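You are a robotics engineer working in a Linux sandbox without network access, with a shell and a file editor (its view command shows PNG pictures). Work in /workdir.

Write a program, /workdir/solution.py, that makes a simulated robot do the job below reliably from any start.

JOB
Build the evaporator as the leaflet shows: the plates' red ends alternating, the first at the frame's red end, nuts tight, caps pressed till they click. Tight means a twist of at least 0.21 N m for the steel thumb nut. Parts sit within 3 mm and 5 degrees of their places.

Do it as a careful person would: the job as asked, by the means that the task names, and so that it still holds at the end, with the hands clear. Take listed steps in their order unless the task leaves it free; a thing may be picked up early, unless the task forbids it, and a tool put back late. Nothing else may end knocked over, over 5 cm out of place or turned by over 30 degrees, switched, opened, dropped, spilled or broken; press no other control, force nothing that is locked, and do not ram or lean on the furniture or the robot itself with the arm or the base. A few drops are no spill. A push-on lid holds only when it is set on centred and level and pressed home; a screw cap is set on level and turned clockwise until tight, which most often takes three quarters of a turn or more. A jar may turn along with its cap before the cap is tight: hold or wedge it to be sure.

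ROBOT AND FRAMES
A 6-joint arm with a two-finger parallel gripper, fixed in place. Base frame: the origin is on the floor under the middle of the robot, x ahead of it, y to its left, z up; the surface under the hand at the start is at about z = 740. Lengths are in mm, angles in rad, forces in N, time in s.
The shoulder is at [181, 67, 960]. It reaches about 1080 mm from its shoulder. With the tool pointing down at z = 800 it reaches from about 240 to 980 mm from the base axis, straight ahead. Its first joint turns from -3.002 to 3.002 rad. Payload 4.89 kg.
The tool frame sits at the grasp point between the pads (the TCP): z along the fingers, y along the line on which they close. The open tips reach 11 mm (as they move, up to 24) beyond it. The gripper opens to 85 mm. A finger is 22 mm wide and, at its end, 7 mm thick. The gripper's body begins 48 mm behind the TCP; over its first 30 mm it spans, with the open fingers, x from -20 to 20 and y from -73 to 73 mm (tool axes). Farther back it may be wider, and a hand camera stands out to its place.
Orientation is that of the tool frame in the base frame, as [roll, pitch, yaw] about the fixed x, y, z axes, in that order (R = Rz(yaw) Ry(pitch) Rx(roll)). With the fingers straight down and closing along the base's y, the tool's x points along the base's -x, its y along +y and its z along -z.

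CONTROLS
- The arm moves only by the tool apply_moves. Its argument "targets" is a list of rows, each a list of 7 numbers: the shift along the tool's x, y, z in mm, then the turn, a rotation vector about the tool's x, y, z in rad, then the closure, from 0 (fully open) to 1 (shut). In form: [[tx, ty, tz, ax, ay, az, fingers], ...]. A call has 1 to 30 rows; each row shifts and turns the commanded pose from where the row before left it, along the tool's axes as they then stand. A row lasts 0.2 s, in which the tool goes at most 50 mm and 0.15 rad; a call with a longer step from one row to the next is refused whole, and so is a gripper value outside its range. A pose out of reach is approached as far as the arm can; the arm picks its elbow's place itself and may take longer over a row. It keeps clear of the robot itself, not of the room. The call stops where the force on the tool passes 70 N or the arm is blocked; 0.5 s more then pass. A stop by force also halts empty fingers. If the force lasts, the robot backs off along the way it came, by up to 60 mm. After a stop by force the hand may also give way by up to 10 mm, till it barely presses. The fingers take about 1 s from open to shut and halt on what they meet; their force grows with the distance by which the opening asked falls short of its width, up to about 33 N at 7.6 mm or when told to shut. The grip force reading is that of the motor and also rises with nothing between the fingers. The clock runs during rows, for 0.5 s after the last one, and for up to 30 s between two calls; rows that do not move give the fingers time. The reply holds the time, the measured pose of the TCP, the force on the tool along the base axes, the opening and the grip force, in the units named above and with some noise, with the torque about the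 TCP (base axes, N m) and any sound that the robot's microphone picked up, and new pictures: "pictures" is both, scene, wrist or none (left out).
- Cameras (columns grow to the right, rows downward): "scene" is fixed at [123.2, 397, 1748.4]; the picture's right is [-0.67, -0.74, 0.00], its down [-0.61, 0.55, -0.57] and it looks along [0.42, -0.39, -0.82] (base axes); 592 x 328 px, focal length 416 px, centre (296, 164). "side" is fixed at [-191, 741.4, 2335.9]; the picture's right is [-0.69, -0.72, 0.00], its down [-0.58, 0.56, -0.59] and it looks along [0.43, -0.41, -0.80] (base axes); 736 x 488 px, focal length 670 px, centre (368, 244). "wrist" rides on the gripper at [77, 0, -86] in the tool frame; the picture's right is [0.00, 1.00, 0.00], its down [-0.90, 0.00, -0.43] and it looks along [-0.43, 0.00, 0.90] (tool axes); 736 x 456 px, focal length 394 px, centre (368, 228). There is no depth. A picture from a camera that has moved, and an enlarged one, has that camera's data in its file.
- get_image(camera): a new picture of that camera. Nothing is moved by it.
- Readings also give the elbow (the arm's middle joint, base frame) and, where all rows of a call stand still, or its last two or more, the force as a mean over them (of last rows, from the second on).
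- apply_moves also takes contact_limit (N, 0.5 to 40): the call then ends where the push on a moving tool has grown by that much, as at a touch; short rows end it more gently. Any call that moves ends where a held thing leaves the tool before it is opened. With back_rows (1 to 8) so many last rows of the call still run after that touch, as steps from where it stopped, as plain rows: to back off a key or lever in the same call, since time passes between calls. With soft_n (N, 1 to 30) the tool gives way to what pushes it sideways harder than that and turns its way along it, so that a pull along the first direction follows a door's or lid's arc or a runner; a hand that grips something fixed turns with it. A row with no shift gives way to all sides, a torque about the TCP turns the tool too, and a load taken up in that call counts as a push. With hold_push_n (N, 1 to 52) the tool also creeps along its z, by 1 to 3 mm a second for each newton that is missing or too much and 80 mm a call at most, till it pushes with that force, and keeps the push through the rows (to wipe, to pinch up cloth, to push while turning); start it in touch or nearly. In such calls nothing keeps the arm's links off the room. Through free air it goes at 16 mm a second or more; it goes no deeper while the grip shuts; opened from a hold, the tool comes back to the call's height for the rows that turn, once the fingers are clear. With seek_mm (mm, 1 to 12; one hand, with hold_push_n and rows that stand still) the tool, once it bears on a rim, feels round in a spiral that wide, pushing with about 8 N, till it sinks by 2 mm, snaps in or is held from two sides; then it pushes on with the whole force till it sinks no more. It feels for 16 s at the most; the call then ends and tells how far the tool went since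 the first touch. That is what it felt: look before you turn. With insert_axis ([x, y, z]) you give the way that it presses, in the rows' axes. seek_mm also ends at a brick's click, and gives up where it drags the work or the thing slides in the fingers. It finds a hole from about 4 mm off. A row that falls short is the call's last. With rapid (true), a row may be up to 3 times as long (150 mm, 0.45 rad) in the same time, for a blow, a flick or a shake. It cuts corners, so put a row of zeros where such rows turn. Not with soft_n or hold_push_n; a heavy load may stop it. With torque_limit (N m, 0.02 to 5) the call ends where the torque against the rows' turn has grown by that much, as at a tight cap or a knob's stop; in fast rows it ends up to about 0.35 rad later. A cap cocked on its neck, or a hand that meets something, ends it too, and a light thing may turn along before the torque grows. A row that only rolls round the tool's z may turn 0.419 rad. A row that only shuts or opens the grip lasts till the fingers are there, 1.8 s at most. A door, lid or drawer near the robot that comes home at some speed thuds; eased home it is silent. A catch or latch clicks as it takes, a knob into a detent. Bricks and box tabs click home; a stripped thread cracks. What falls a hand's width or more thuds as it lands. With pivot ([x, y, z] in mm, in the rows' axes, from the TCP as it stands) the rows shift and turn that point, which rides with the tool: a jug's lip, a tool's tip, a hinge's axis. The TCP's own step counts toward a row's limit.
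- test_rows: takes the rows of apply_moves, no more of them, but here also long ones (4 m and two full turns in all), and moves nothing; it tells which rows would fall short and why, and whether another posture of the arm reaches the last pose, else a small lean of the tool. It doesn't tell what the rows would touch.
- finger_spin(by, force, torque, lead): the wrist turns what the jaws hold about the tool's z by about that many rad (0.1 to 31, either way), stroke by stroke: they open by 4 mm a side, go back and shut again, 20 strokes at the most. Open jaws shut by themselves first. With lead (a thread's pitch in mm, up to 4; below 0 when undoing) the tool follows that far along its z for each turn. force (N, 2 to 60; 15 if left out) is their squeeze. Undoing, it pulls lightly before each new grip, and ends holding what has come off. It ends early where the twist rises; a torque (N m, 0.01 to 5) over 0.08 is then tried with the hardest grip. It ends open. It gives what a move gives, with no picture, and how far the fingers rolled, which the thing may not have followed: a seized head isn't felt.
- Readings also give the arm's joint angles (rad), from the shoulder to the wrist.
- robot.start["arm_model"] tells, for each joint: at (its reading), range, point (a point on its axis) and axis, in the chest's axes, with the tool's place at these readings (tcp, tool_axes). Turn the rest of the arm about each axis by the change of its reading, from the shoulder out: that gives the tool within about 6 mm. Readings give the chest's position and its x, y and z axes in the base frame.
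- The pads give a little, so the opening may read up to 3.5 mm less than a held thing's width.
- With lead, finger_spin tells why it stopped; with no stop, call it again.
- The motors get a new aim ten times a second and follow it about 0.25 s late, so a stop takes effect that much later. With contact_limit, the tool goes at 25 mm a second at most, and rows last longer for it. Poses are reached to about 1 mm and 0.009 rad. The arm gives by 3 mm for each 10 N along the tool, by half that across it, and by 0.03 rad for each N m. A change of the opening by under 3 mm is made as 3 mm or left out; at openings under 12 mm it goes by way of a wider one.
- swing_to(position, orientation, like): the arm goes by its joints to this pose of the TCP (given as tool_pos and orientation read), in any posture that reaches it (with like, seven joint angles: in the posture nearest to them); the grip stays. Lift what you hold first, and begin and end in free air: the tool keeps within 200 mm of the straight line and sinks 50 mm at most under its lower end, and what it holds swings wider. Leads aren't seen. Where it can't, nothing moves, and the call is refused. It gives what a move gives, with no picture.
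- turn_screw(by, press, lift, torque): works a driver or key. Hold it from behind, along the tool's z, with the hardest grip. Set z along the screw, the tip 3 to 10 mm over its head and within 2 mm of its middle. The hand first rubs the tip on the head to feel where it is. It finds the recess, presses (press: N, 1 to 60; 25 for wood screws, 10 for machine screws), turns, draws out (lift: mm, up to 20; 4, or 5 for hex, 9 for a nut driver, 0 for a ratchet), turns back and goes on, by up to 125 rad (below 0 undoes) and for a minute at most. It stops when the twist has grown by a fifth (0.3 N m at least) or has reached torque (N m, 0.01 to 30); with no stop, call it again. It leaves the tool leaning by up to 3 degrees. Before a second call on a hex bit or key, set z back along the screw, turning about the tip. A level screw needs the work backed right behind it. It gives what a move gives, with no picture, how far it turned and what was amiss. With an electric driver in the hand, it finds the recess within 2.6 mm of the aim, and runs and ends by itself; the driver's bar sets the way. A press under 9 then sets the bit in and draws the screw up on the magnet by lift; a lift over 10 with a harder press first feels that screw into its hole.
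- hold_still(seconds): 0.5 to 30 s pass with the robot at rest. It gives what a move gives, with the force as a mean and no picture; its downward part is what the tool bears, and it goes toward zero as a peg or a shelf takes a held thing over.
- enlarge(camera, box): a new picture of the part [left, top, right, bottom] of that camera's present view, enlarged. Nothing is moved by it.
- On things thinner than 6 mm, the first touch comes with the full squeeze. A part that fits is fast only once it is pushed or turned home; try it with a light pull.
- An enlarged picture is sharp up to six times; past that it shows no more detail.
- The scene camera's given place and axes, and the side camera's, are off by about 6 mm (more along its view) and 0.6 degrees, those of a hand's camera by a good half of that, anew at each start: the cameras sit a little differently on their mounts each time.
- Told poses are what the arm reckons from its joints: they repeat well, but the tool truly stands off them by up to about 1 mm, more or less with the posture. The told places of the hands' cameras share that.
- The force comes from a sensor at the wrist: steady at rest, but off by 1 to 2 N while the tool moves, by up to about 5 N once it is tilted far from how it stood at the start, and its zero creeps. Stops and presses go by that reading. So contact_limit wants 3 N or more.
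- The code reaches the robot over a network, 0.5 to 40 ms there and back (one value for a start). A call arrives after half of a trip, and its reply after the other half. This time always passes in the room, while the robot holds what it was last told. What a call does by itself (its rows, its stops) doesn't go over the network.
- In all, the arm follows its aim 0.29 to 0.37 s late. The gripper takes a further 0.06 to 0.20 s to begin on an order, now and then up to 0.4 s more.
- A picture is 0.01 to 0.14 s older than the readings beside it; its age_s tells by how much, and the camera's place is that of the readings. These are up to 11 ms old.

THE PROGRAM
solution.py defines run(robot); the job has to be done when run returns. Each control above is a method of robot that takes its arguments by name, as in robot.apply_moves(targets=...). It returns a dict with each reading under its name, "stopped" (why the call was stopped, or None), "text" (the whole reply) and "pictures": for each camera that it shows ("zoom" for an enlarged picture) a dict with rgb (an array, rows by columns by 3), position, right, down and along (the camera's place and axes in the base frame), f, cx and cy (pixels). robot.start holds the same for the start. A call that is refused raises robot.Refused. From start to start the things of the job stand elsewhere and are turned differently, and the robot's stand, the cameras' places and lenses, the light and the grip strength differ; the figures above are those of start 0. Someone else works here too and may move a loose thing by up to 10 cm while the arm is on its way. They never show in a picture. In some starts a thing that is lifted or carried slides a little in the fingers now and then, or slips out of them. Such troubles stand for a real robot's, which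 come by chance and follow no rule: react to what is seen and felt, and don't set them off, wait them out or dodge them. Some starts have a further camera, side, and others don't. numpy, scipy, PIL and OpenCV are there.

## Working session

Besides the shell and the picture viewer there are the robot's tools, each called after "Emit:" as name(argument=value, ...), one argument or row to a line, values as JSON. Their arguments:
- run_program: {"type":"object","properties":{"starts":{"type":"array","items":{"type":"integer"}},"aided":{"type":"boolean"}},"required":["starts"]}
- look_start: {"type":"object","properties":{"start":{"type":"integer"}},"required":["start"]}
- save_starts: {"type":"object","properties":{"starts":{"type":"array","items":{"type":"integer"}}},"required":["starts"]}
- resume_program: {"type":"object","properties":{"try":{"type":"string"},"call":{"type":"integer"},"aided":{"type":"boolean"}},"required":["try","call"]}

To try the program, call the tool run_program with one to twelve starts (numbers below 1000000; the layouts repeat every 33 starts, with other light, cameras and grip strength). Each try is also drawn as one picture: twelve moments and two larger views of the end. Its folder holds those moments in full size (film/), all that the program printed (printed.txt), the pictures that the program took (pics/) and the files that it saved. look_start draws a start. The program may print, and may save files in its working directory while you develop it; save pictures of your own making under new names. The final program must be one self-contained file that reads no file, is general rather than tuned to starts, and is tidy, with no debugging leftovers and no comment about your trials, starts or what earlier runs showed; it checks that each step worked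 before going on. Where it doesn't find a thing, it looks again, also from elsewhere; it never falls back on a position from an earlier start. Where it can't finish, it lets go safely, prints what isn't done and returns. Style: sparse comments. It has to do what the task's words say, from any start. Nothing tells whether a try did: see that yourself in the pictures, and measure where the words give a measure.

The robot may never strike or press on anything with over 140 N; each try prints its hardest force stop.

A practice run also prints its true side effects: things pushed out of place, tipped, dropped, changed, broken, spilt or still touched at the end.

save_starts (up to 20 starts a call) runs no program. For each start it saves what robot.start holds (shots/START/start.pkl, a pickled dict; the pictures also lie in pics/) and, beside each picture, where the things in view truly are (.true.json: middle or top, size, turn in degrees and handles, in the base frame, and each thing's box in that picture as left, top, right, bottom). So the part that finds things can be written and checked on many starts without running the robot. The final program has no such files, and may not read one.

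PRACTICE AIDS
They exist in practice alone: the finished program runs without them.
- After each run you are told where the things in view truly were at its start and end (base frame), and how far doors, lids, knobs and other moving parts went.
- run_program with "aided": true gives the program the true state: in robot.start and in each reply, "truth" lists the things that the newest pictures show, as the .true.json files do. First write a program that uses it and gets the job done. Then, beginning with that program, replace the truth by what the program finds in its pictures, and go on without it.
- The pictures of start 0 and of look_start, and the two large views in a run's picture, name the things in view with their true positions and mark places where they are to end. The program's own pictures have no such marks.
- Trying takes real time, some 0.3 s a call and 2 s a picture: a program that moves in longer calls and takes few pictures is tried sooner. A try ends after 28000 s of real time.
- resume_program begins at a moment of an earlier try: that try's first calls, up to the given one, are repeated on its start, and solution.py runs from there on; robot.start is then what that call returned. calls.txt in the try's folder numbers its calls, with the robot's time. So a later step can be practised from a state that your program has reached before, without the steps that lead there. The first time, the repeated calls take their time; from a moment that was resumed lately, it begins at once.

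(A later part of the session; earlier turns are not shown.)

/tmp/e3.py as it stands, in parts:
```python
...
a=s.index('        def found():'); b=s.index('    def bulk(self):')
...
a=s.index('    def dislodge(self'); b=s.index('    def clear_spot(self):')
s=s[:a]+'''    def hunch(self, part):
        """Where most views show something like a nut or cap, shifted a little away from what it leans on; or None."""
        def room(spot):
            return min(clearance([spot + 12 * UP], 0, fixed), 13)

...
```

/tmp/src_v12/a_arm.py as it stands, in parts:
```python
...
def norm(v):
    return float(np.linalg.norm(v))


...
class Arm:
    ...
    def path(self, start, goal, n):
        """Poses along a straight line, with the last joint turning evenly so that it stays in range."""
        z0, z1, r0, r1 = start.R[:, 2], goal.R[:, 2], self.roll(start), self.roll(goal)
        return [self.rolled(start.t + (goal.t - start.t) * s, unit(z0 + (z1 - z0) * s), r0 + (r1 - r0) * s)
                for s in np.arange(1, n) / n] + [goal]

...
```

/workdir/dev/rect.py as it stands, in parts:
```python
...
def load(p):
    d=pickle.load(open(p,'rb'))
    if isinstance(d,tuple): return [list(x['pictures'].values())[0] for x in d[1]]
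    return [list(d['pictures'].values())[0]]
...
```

View /tmp/ends052.png

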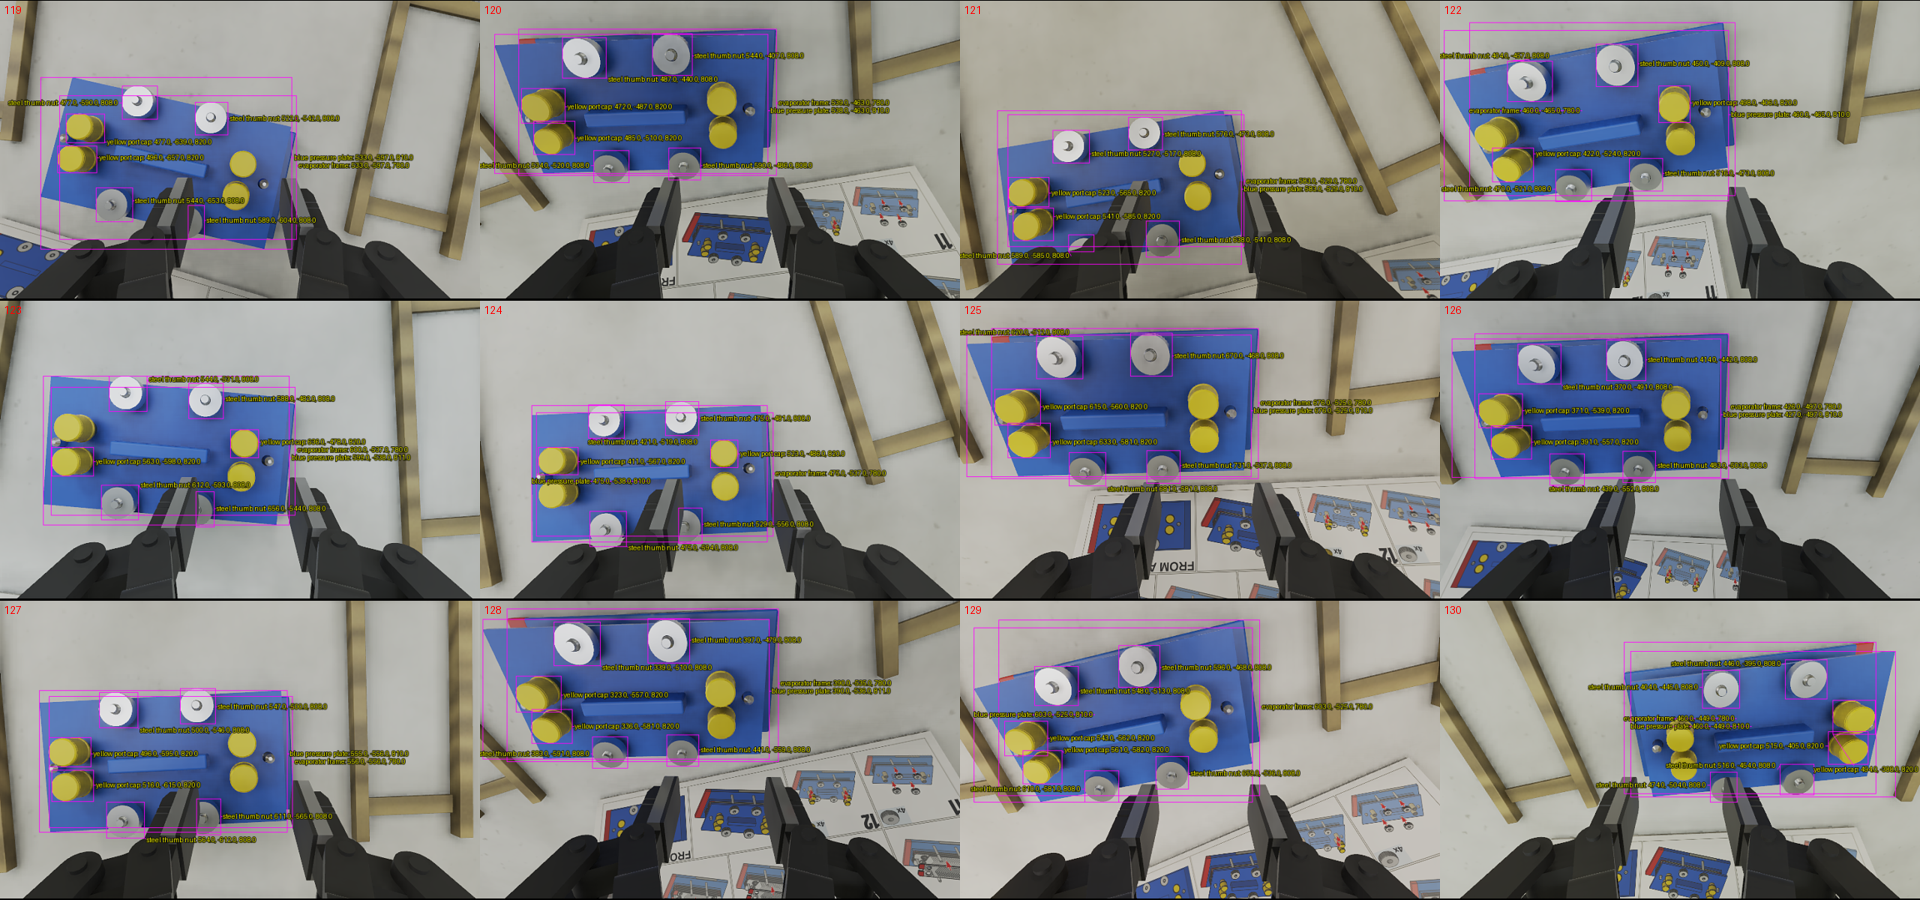

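```bash
cd /workdir && sed -n 1040,1208p solution.py; cat dev/trace.py | head -120
```

```text
    # ---- picking up

    def choose_grip(self, part, pose):
        """The most upright grip that the arm reaches with room for the fingers and that has not missed yet, or None."""
        others = [(p, kind.box) for kind, poses in self.loose.items() for p in poses if 8 < apart(p, pose) < 250]
        boxes = others + self.fixtures()
        stages = [(0, part.opening), (40, part.opening)] + [(0, part.width)] * (part is LEANING)
        tried = self.probed if part is LEANING else self.missed
        if not part.small:
            boxes.append((on_table(pose), box((-200, -200, -50), (200, 200, -5))))
            racked = abs(pose.t[2] - TABLE - RACK) < 3 and any(apart(pose, berth) < 20 for berth in self.berths[PLATE])
            levels = [[grip_on(part, turn, 0, s * lean).shifted([way * slide, 0, -4.5 * (racked and part is PLATE)])
                       for turn, s, way in product((0, np.pi), (-1, 1), (-1, 1))]
                      for slide in range(0, 85 if part is PLATE else 1, 14) for lean in (0, 0.03, 0.06, 0.1, 0.14)]
        else:
            levels = [[grip_on(part, turn, pitch) for turn in np.arange(0, 6.28, 0.131 if part.round else np.pi / 2)]
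                      for pitch in (0, 0.1, -0.1, 0.2, -0.2, -0.3, -0.4, -0.5, -0.6, -0.7, -0.8, -0.9)]
            if not part.round:
                # One that has rolled against a rack can be taken by the top of its faces.
                levels.insert(5, [grip_on(part, turn, pitch).shifted((RACK + 1.5 - part.tips) * UP)
                                  for turn in (0, np.pi) for pitch in (0, -0.2)])
        best = (-np.inf, None)
        for grips in levels:
            for grip in grips:
                tool = pose @ grip
                if self.arm.reaches(tool) and self.arm.reaches(tool.shifted(32 * UP)):
                    room = min(self.room(tool.shifted(up * UP), gap, boxes) for up, gap in stages)
                    misses = sum(norm((tool.t - old.t) * [1, 1, 3]) < 20 and abs(tool.R[:, 1] @ old.R[:, 1]) > 0.94
                                 for old in tried)
                    worth = min(room, 7) - 0.3 * abs(self.arm.roll(tool))
                    worth -= 6 * misses if part.round else 3 * misses + 0.5 * abs(grip.t[0]) ** 0.5
                    best = (worth, grip) if room > -12 and worth > best[0] else best
            if best[0] > 2:
                break
        return best[1]

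    def fetch(self, part):
        """Picks up a part: one that lies on others or has just been lost comes first, else the nearest."""
        def order(item):
            pose, near = item[1], self.arm.base if self.lost_at is None else self.lost_at
            raised = max(0, pose.at(part.corners)[:, 2].max() - TABLE - RACK - 8)
            return part.small and self.doubts(pose) // 2, norm(pose.t - near) - 20 * raised

        misses = 0
        for _ in range(30):
            self.search(part)
            grips = ((kind, pose, self.choose_grip(kind, pose)) for kind, pose in sorted(self.spare(part), key=order))
            choice = next((choice for choice in grips if choice[2]), None)
            if choice is None:
                self.loose.update({kind: [] for kind in FAMILY[part]})
            if choice is None or not self.take(*choice):
                misses += 1
                if part.small and misses % 4 == 0:
                    self.dislodge(part)
            elif self.held is part and not self.awry:
                return
            elif part.round:
                self.stand_up(part)
            else:
                self.see_held(self.look())
                self.put_aside()
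        raise Failed("no %s could be picked up" % part.name)

    def take(self, part, pose, grip):
        """One try at picking up the part that was seen at a pose."""
        arm, least = self.arm, 0.6 if part.small else 0.75
        may_settle = part.small and (not part.round or self.doubts(pose) > 0)
        self.forget(part, pose)
        tool = pose @ grip
        self.go(self.raised(tool), part.opening)
        view = self.look()
        seen = self.notice(part, view, self.lost_at is not None or part.small and self.doubts(pose) > 0)
        tries = [(p, NEAR) for p in seen + [pose] if apart(p, pose) < part.span] + [(pose, WIDE)]
        pose = next(filter(None, (refit(part, p, view, least, reaches) for p, reaches in tries)), None)
        grip = pose and self.choose_grip(part, pose)
        if not grip:
            self.missed += [tool] * part.small
            return False
        for kind in NUT, CAP:
            if kind not in FAMILY[part]:
                self.notice(kind, view)
        self.forget(part, pose)
        self.go(self.raised(pose @ grip))
        for up, options in ((32, {}), (0, dict(step=4, contact_limit=6))):
            tool = (pose @ grip).shifted(up * UP)
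            arrived = arm.settle(tool, **options) or norm(arm.pose.t - tool.t) < 2.5
            view = self.look()
            seen = refit(part, pose, view, least - 0.15)
            if not (arrived and seen) or apart(seen, pose) > (6 if up or may_settle else 2.5):
                break
            pose = seen
        else:
            arm.grip(part.width - 6 if part.round else 0)
            if self.fits_grip(part):
                self.held, self.in_hand = part, arm.pose.inv() @ pose
                self.awry = upside_down(part, pose, view) if part.round else abs(grip.t[0]) > 8
                self.see_held(self.look(), lifted=False)
                if part is PLATE:
                    self.ease_off()
                elif part.small:
                    self.bring_in()
                self.rise()
                return True
            arm.grip(part.opening)
        self.missed.append(tool)
        self.rise()
        return False

    def ease_off(self):
        """Shifts and turns the plate just gripped away from studs and pins that it would rub on as it rises."""
        plate = self.arm.aim @ self.in_hand
        posts = self.frame.at([(x, y, plate.t[2] - TABLE) for x, y in STUDS + PINS])

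        def gaps(pose):
            return (np.abs(pose.inv().at(posts)) - PLATE.box[1])[:, :2].max(1)

        beside = gaps(plate) > 1
        if np.any(gaps(plate)[beside] < 8):
            eased = (plate @ flat(0, y, 0, turn) for y in (0, -3, 3) for turn in (0, -0.06, 0.06))
            self.arm.move(max(eased, key=lambda pose: gaps(pose)[beside].min()).shifted(2 * UP) @ self.in_hand.inv())

    def let_go(self):
        self.held = None
        self.arm.grip(min(self.arm.gap + 12, FULL_GAP))
        self.rise()

    def set_down(self, tool):
        """Lowers what is held until it touches, and eases the grip."""
        arm = self.arm
        self.go(self.raised(tool))
        if arm.settle(tool.shifted(25 * UP), step=15, contact_limit=8):
            arm.move(tool.shifted(-UP), step=3, contact_limit=4)
        self.check_grip()
        arm.grip(arm.gap + 4)

    def put_aside(self):
        """Sets down whatever is still between the fingers: a plate where one lay, a nut or cap inside a rack."""
        arm, part, self.held = self.arm, self.held, None
        for _ in range(4):
            arm.grip(0)
            if arm.gap < 4:
                break
            with suppress(Slipped):
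                self.rise()
                if part in self.berths:
                    self.loose[part].append(spot := self.free_berth(part))
                    self.set_down(spot @ self.in_hand.inv())
                else:
                    self.set_down(self.in_rack())
                    arm.grip(FULL_GAP)
            self.let_go()
        self.let_go()
        self.lost_at = arm.aim.t

    def in_rack(self):
        """The tool's pose with the fingertips in the middle of the nearer rack, whose rails keep a part from rolling off."""
        nearest = min(self.berths[PLATE], key=partial(apart, self.arm.aim))
        middle = np.mean([pose.t for pose in self.berths[PLATE] if apart(pose, nearest) < 300], 0)
        tools = (Pose([*middle[:2], TABLE + 2 + tip_reach(self.arm.gap)], down(nearest.yaw + turn)) for turn in (0, np.pi))
        return min(tools, key=lambda tool: abs(self.arm.roll(tool)))

    def free_berth(self, part):
        def worth(spot):
            tool = spot @ self.in_hand.inv()
            free = all(apart(spot, other) > 45 for poses in self.loose.values() for other in poses)
            return free, self.arm.reaches(self.raised(tool)), -norm(tool.t - self.arm.base)

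        return max((pose @ flat(0, 0, 0, turn) for pose in self.berths[part] for turn in (0, np.pi)), key=worth)

CAP_CALLS = FIRST_CALL + 500 if FIRST_CALL else 2500


import pickle, base64, traceback
np.set_printoptions(precision=1, suppress=True, linewidth=220, legacy='1.25')
KINDS = [PLATE, COVER, NUT, CAP, LYING_NUT, LYING_CAP]
class TooLong(Exception): pass
Arm.force = property(lambda s: np.array(s.read.get('mean force', s.read['force']), float))
class Counted:
    def __init__(s, robot): s.r, s.n, s.start, s.Refused, s.t = robot, FIRST_CALL, robot.start, robot.Refused, 0
    def __getattr__(s, k):
        f = getattr(s.r, k)
        def g(**kw):
            s.n += 1
            if s.n > CAP_CALLS: raise TooLong
            r = f(**kw); s.t = r.get('time_s', s.t)
            extra = {a: b for a, b in r.items() if 'sound' in a or 'hear' in a or a.startswith('out of') or 'seek' in a}
            if r.get('stopped') or extra:
                log('   !', {a: b for a, b in kw.items() if a not in ('targets', 'insert_axis')}, r.get('tool_pos'), 'F', r.get('force'), 'gap', r.get('finger_gap'), (r.get('stopped') or '')[:60], extra)
            return r
        return g
LOG = open('log.txt', 'w'); LOOKS = {}; BRIEF = []
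def log(*a): print('[%d %.1fs]' % (R.n, R.t), *a, file=LOG, flush=True)
def ps(p): return '%s r%s' % (p.t, np.degrees(turn_of(p.R)))
def fl(p): return '%s y%.1f tilt%.1f' % (p.t, np.degrees(p.yaw), np.degrees(np.arccos(min(1, p.R[2, 2]))))
LAST = []
_fit = Fit.__init__
def fit(s, e, p, *a, **k):
    _fit(s, e, p, *a, **k); s.first = p; LAST[:] = [s]
Fit.__init__ = fit
def lf(): f = LAST[0]; return 'share %.2f n %d firm %.0f z %.1f' % (f.share, f.count, f.firmness, f.pose.t[2])
def lo(): f = LAST[0]; return lf() + ' off %s' % (f.pose.t - f.first.t).round(2).tolist()
def hook(cls, name):
    def deco(f):
        old = getattr(cls, name)
        setattr(cls, name, lambda s, *a, **k: f(s, lambda: old(s, *a, **k), *a, **k))
    return deco
def pack(j):
    P = lambda p: (p.t, p.R)
    return dict(sightings=[(P(a), P(b)) for a, b in j.sightings], base=j.arm.base, eye=P(j.eye), mount=j.mount, frame=P(j.frame or j.eye), leaflet=[(P(p), b) for p, b in j.leaflet], racks=[(P(p), b) for p, b in j.racks],
                loose=[[P(p) for p in j.loose[k]] for k in KINDS], built=[(KINDS.index(k), P(p)) for k, p in j.built], step=getattr(j, 'step', 0), berths=[[P(p) for p in j.berths.get(k, [])] for k in KINDS[:2]])
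def unpack(j, d):
    P = lambda p: Pose(*p); j.eye = P(d['eye'])
    j.mount, j.frame, j.leaflet, j.racks = d['mount'], P(d['frame']), [(P(p), b) for p, b in d['leaflet']], [(P(p), b) for p, b in d['racks']]
    j.loose = {k: [P(p) for p in L] for k, L in zip(KINDS, d['loose'] + [[], []])}; j.built = [(KINDS[k], P(p)) for k, p in d['built']]
    j.sightings = [(P(a), P(b)) for a, b in d.get('sightings', [])]; j.surveys = 1; j.berths = {k: [P(p) for p in L] for k, L in zip(KINDS, d['berths'])} if 'berths' in d else {PLATE: [], COVER: [Pose(d['clearing'])]}
    return d.get('step') or len(j.built) + 1
@hook(Job, 'steps')
def _(s, f):
    def wrapped(i, name, g):
        def h():
            s.step = i; pickle.dump(pack(s), open('state_%d.pkl' % R.n, 'wb')); log('STEP', name); g()
        return name, h
    first = unpack(s, pickle.loads(base64.b64decode(STATE))) if STATE else 0
    return [wrapped(i, *x) for i, x in enumerate(f())][first:LAST_STEP]
LAST_STEP = None
@hook(Job, 'begin')
def _(s, f):
    f(); log('BEGIN mount', s.mount[:3], np.degrees(s.mount[3:]).round(2).tolist(), 'frame', fl(s.frame), 'leaflet', len(s.leaflet), [len(s.loose[k]) for k in KINDS])
    for k in KINDS[2:4]: log('  ', k.name, [(*p.t[:2].round().astype(int).tolist(), int(norm((p.t - s.arm.base)[:2]))) for p in s.loose[k]])
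@hook(Job, 'search')
def _(s, f, part):
    n = R.n
    try: f()
    finally:
        if R.n > n: log('SEARCHED', part.name, R.n - n, [(k.name, fl(p)) for k, p in s.spare(part)]); BRIEF.append('search %s@%d+%d' % (part.name[:5], n, R.n - n))
@hook(Job, 'find_frame')
def _(s, f, *a): log('FIND FRAME'); BRIEF.append('findframe@%d' % R.n); return f()
@hook(Job, 'see_frame')
def _(s, f, *a):
    old = s.frame; r = f(); d = old.inv() @ s.frame
    log('   frame', r, lo(), 'moved', d.t[:2].round(2).tolist(), round(np.degrees(d.yaw), 2)); return r
@hook(Job, 'see_held')
def _(s, f, *a, **k):
    old = s.in_hand; r = f(); d = old.inv() @ s.in_hand
    log('   held', r, lf(), 'moved', d.t.round(2).tolist(), np.degrees(turn_of(d.R)), 'gap', s.arm.gap); return r
@hook(Job, 'take')
def _(s, f, part, pose, grip):
    log(' take', part.name, fl(pose)); r = f()
    if not r: BRIEF.append('miss %s@%d' % (part.name[:5], R.n))
    log(' take ->', r, lf(), 'gap', s.arm.gap, 'lean %.2f roll %.2f' % (np.arccos(min(1, -s.arm.pose.R[2, 2])), s.arm.roll(s.arm.pose))); return r
@hook(Job, 'dislodge')
def _(s, f, part):
    BRIEF.append('dislodge@%d' % R.n)
    try: return f()
    finally: s.arm.verbose = False
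@hook(Job, 'hunch')
def _(s, f, part):
    spot = f(); log('HUNCH', spot and (spot.t, 'in frame', s.frame.inv().at(spot.t))); s.arm.verbose = True; return spot
@hook(Arm, 'rows')
def _(s, f, *a, **k):
    r = f()
    if getattr(s, 'verbose', 0): log('     at', s.pose.t, 'yaw %.0f' % np.degrees(s.pose.yaw), 'F', s.read['force'], s.read.get('mean force'), 'gap', s.gap)
    return r
@hook(Job, 'stand_up')
def _(s, f, part): log('STAND UP', s.held.name); BRIEF.append('standup %s@%d' % (s.held.name, R.n)); f()
@hook(Job, 'tip_over')
def _(s, f, *a): r = f(); log('  tip', a[2], r); return r
@hook(Job, 'put_aside')
def _(s, f):
    f(); log('PUT ASIDE at', s.arm.pose.t)
    if s.arm.gap > 20: BRIEF.append('aside@%d' % R.n)
@hook(Job, 'aim_at')
def _(s, f, *a):
    r = f(); s.tool = r[0]; s.aims += 1
    if s.held.round: log('   post', lo())
    else: log('   for', (s.frame.inv() @ s.frame_for(r[0])).t[:2].round(2).tolist())
    return r
@hook(Job, 'place')
def _(s, f, *a):
    s.aims = 0; f(); log(' placed: over by', s.arm.pose.t - s.tool.t, 'F', s.arm.force)
    if s.aims > 1: BRIEF.append('aims%d@%d' % (s.aims, R.n))
@hook(Arm, 'seek')
def _(s, f): BRIEF.append('seek@%d' % R.n); f()
@hook(Job, 'is_seated')
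def _(s, f, part, seat):
    n = R.n; r = f(); log(' seated', r, lf(), ps((s.frame @ seat).inv() @ LAST[0].pose))
    if R.n > n + 1: BRIEF.append('seated %s@%d' % (r, R.n))
    return r
@hook(Job, 'over_nut')
```

```bash
cd /workdir && python - <<'E'
import json,glob,os,numpy as np
for s in range(119,131):
    d=f'runs/052_start{s}'
    T={int(l.split()[0]):float(l.split()[1]) for l in open(d+'/calls.txt')}
    fs=sorted(glob.glob(d+'/pics/*_wrist.json'),key=lambda f:int(os.path.basename(f).split('_')[0]))
    P=[]
    for f in fs:
        j=json.load(open(f)); n=int(os.path.basename(f).split('_')[0])
        r,dn,al=map(np.array,(j['right'],j['down'],j['along']))
        x=-0.90*dn-0.43*al; z=-0.43*dn+0.90*al
        P.append((n,np.array(j['position'])-77*x+86*z))
    g=[(b[0],b[1]) for a,b in zip(P,P[1:]) if np.linalg.norm(a[1]-b[1])<4 and b[1][2]<835]
    print(s,len(fs),'pics; grips',len(g),' '.join('%d(%d,%d,%d)'%(n,*p) for n,p in g))
E
```

```text
119 140 pics; grips 17 49(528,-235,766) 78(589,-292,766) 106(150,-638,766) 133(649,-349,765) 156(218,-685,766) 180(288,-731,766) 204(710,-406,766) 226(356,-778,766) 264(377,-475,773) 285(723,-160,767) 359(758,-196,766) 426(828,-223,766) 499(873,-425,767) 824(47,-756,773) 849(106,-786,773) 870(248,-882,773) 896(330,-987,776)
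120 157 pics; grips 21 54(578,-127,766) 80(215,-514,767) 111(634,-189,766) 141(276,-570,766) 163(691,-250,766) 194(339,-626,767) 219(748,-310,766) 240(400,-682,767) 262(380,-343,773) 278(380,-344,773) 296(380,-342,773) 320(724,37,766) 389(745,-82,766) 458(841,-173,766) 492(743,-275,766) 537(361,-329,766) 602(914,-167,766) 927(111,-609,773) 952(228,-748,773) 975(179,-791,773) 999(264,-831,773)
121 159 pics; grips 21 47(254,-551,766) 76(252,-551,766) 103(631,-197,766) 131(314,-609,766) 150(313,-609,766) 179(699,-244,766) 203(374,-666,766) 229(769,-290,767) 253(433,-725,766) 283(836,-337,767) 301(838,-338,766) 327(476,-393,773) 347(740,-93,766) 411(792,-24,766) 480(887,-116,766) 499(873,-154,766) 564(980,-383,769) 922(130,-615,773) 944(128,-712,773) 968(232,-847,773) 993(374,-971,776)
122 138 pics; grips 17 49(522,-105,767) 76(128,-521,767) 104(580,-165,766) 132(192,-573,767) 159(639,-223,767) 181(256,-627,766) 209(698,-282,766) 234(321,-678,767) 258(357,-322,772) 286(677,-13,766) 360(725,-53,766) 429(806,-115,767) 502(915,-312,766) 879(39,-635,772) 902(-59,-682,773) 932(36,-765,773) 953(155,-795,773)
123 138 pics; grips 17 54(272,-565,766) 83(648,-206,765) 112(326,-627,766) 141(717,-250,765) 163(380,-690,766) 189(788,-296,766) 214(434,-753,766) 241(856,-341,765) 262(451,-419,773) 286(836,-117,766) 357(896,-152,766) 427(987,-223,768) 496(1032,-346,769) 852(176,-772,773) 877(208,-833,773) 908(303,-851,773) 935(422,-934,776)
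124 134 pics; grips 17 50(501,-189,766) 85(564,-244,766) 110(148,-578,767) 134(627,-297,766) 160(208,-637,767) 182(689,-352,767) 207(265,-696,766) 228(324,-755,766) 249(323,-421,773) 274(609,-80,767) 353(662,-150,765) 427(782,-129,766) 494(786,-227,766) 822(103,-728,773) 847(148,-764,773) 869(192,-858,773) 893(255,-996,776)
125 139 pics; grips 17 57(338,-535,766) 85(693,-186,767) 115(396,-595,766) 149(753,-243,767) 172(453,-655,766) 194(815,-299,766) 215(510,-715,766) 238(876,-355,766) 264(578,-402,772) 290(845,-122,766) 368(903,-163,766) 435(954,-95,767) 506(980,-255,768) 876(160,-685,773) 900(277,-681,773) 927(361,-746,773) 953(351,-864,773)
126 134 pics; grips 17 50(499,-181,767) 80(555,-241,767) 106(116,-550,767) 131(174,-610,766) 158(612,-301,767) 179(233,-668,766) 202(669,-362,767) 231(291,-728,767) 251(290,-401,773) 275(661,-88,766) 347(677,-166,766) 429(737,-89,766) 495(810,-144,766) 812(53,-700,773) 834(-28,-712,772) 859(6,-813,773) 886(317,-848,773)
127 134 pics; grips 17 52(600,-248,767) 82(254,-614,767) 106(658,-307,767) 137(313,-672,766) 161(716,-367,767) 188(372,-732,767) 216(775,-426,767) 237(430,-790,767) 258(433,-471,774) 279(783,-194,767) 350(861,-184,766) 425(846,-278,766) 496(985,-400,769) 814(187,-736,774) 837(118,-752,773) 864(313,-882,774) 889(352,-955,776)
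128 139 pics; grips 17 51(423,-190,766) 78(485,-246,767) 105(547,-302,766) 133(61,-607,766) 164(608,-358,767) 191(122,-663,767) 213(183,-720,767) 242(244,-777,767) 264(285,-395,773) 290(563,-112,766) 356(637,-197,766) 429(745,-205,766) 496(782,-462,765) 863(23,-790,773) 888(52,-823,773) 913(72,-865,772) 937(278,-906,773)
129 159 pics; grips 21 47(296,-543,766) 73(628,-196,766) 110(295,-543,766) 134(295,-543,766) 161(349,-605,766) 187(686,-255,765) 209(404,-667,766) 235(745,-314,765) 253(806,-256,765) 284(628,-197,765) 305(458,-731,766) 326(804,-375,766) 349(475,-380,772) 372(719,-87,765) 446(805,-131,766) 518(921,-296,766) 593(1001,-388,769) 951(153,-656,773) 979(206,-705,774) 1004(234,-838,773) 1035(343,-838,773)
130 164 pics; grips 20 53(529,-141,767) 82(141,-545,767) 107(587,-200,766) 140(211,-592,767) 176(644,-260,766) 205(280,-638,766) 229(701,-319,767) 306(528,-140,767) 329(349,-683,767) 352(362,-318,773) 373(630,7,766) 436(677,-71,766) 508(781,-187,767) 576(817,-107,766) 611(427,-162,766) 655(346,-298,766) 959(49,-655,773) 984(84,-715,774) 1009(144,-787,773) 1034(99,-808,774)
```

```bash
cd /workdir && python - <<'E'
import glob,os
from PIL import Image, ImageDraw
sel={120:(458,500),121:(480,500),129:(235,256),130:(576,615)}
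W=Image.new('RGB',(6*320,4*198))
for r,(s,(a,b)) in enumerate(sel.items()):
    fs=sorted(glob.glob(f'runs/052_start{s}/pics/*_wrist.png'),key=lambda f:int(os.path.basename(f).split('_')[0]))
    fs=[f for f in fs if a<=int(os.path.basename(f).split('_')[0])<=b]
    print(s,[os.path.basename(f) for f in fs])
    if len(fs)>6: fs=fs[:2]+fs[-5:-1]
    for c,f in enumerate(fs):
        im=Image.open(f).convert('RGB').resize((320,198)); ImageDraw.Draw(im).text((4,4),f'{s} {os.path.basename(f)}',fill=(255,0,0)); W.paste(im,(c*320,r*198))
W.save('/tmp/slips052.png')
E
```

```text
120 ['458_wrist.png', '464_wrist.png', '466_wrist.png', '469_wrist.png', '472_wrist.png', '475_wrist.png', '477_wrist.png', '482_wrist.png', '490_wrist.png', '492_wrist.png']
121 ['480_wrist.png', '487_wrist.png', '489_wrist.png', '492_wrist.png', '497_wrist.png', '499_wrist.png']
129 ['235_wrist.png', '241_wrist.png', '244_wrist.png', '246_wrist.png', '249_wrist.png', '251_wrist.png', '253_wrist.png', '255_wrist.png']
130 ['576_wrist.png', '583_wrist.png', '585_wrist.png', '587_wrist.png', '589_wrist.png', '591_wrist.png', '593_wrist.png', '595_wrist.png', '599_wrist.png', '601_wrist.png', '603_wrist.png', '606_wrist.png', '609_wrist.png', '611_wrist.png']
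```

View /tmp/slips052.png

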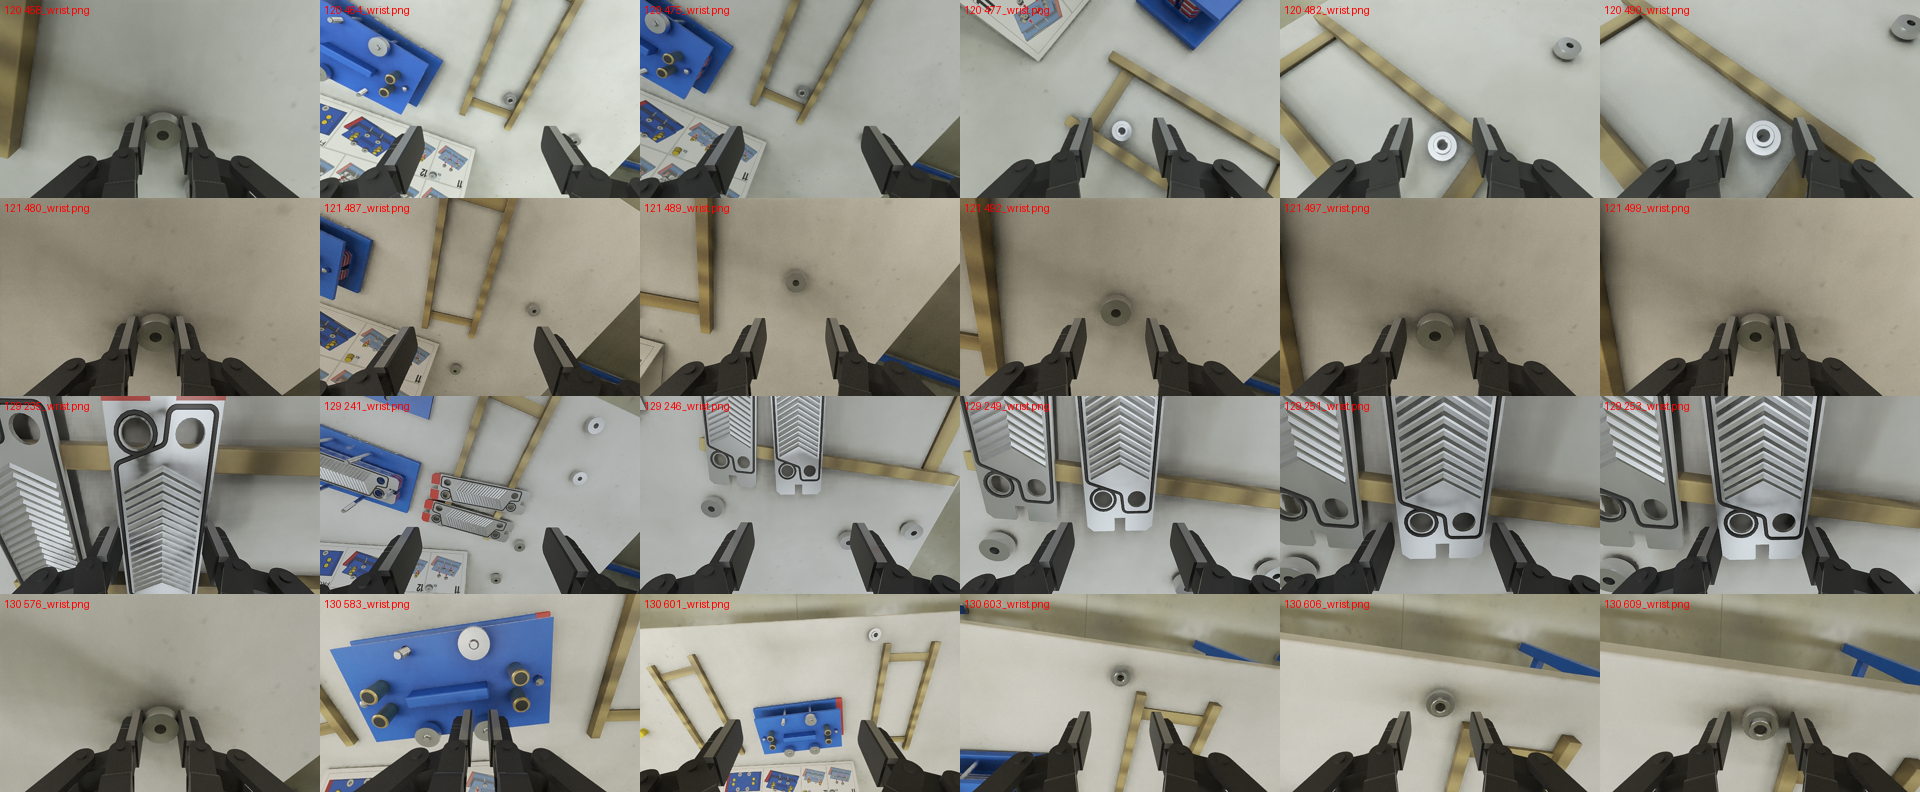

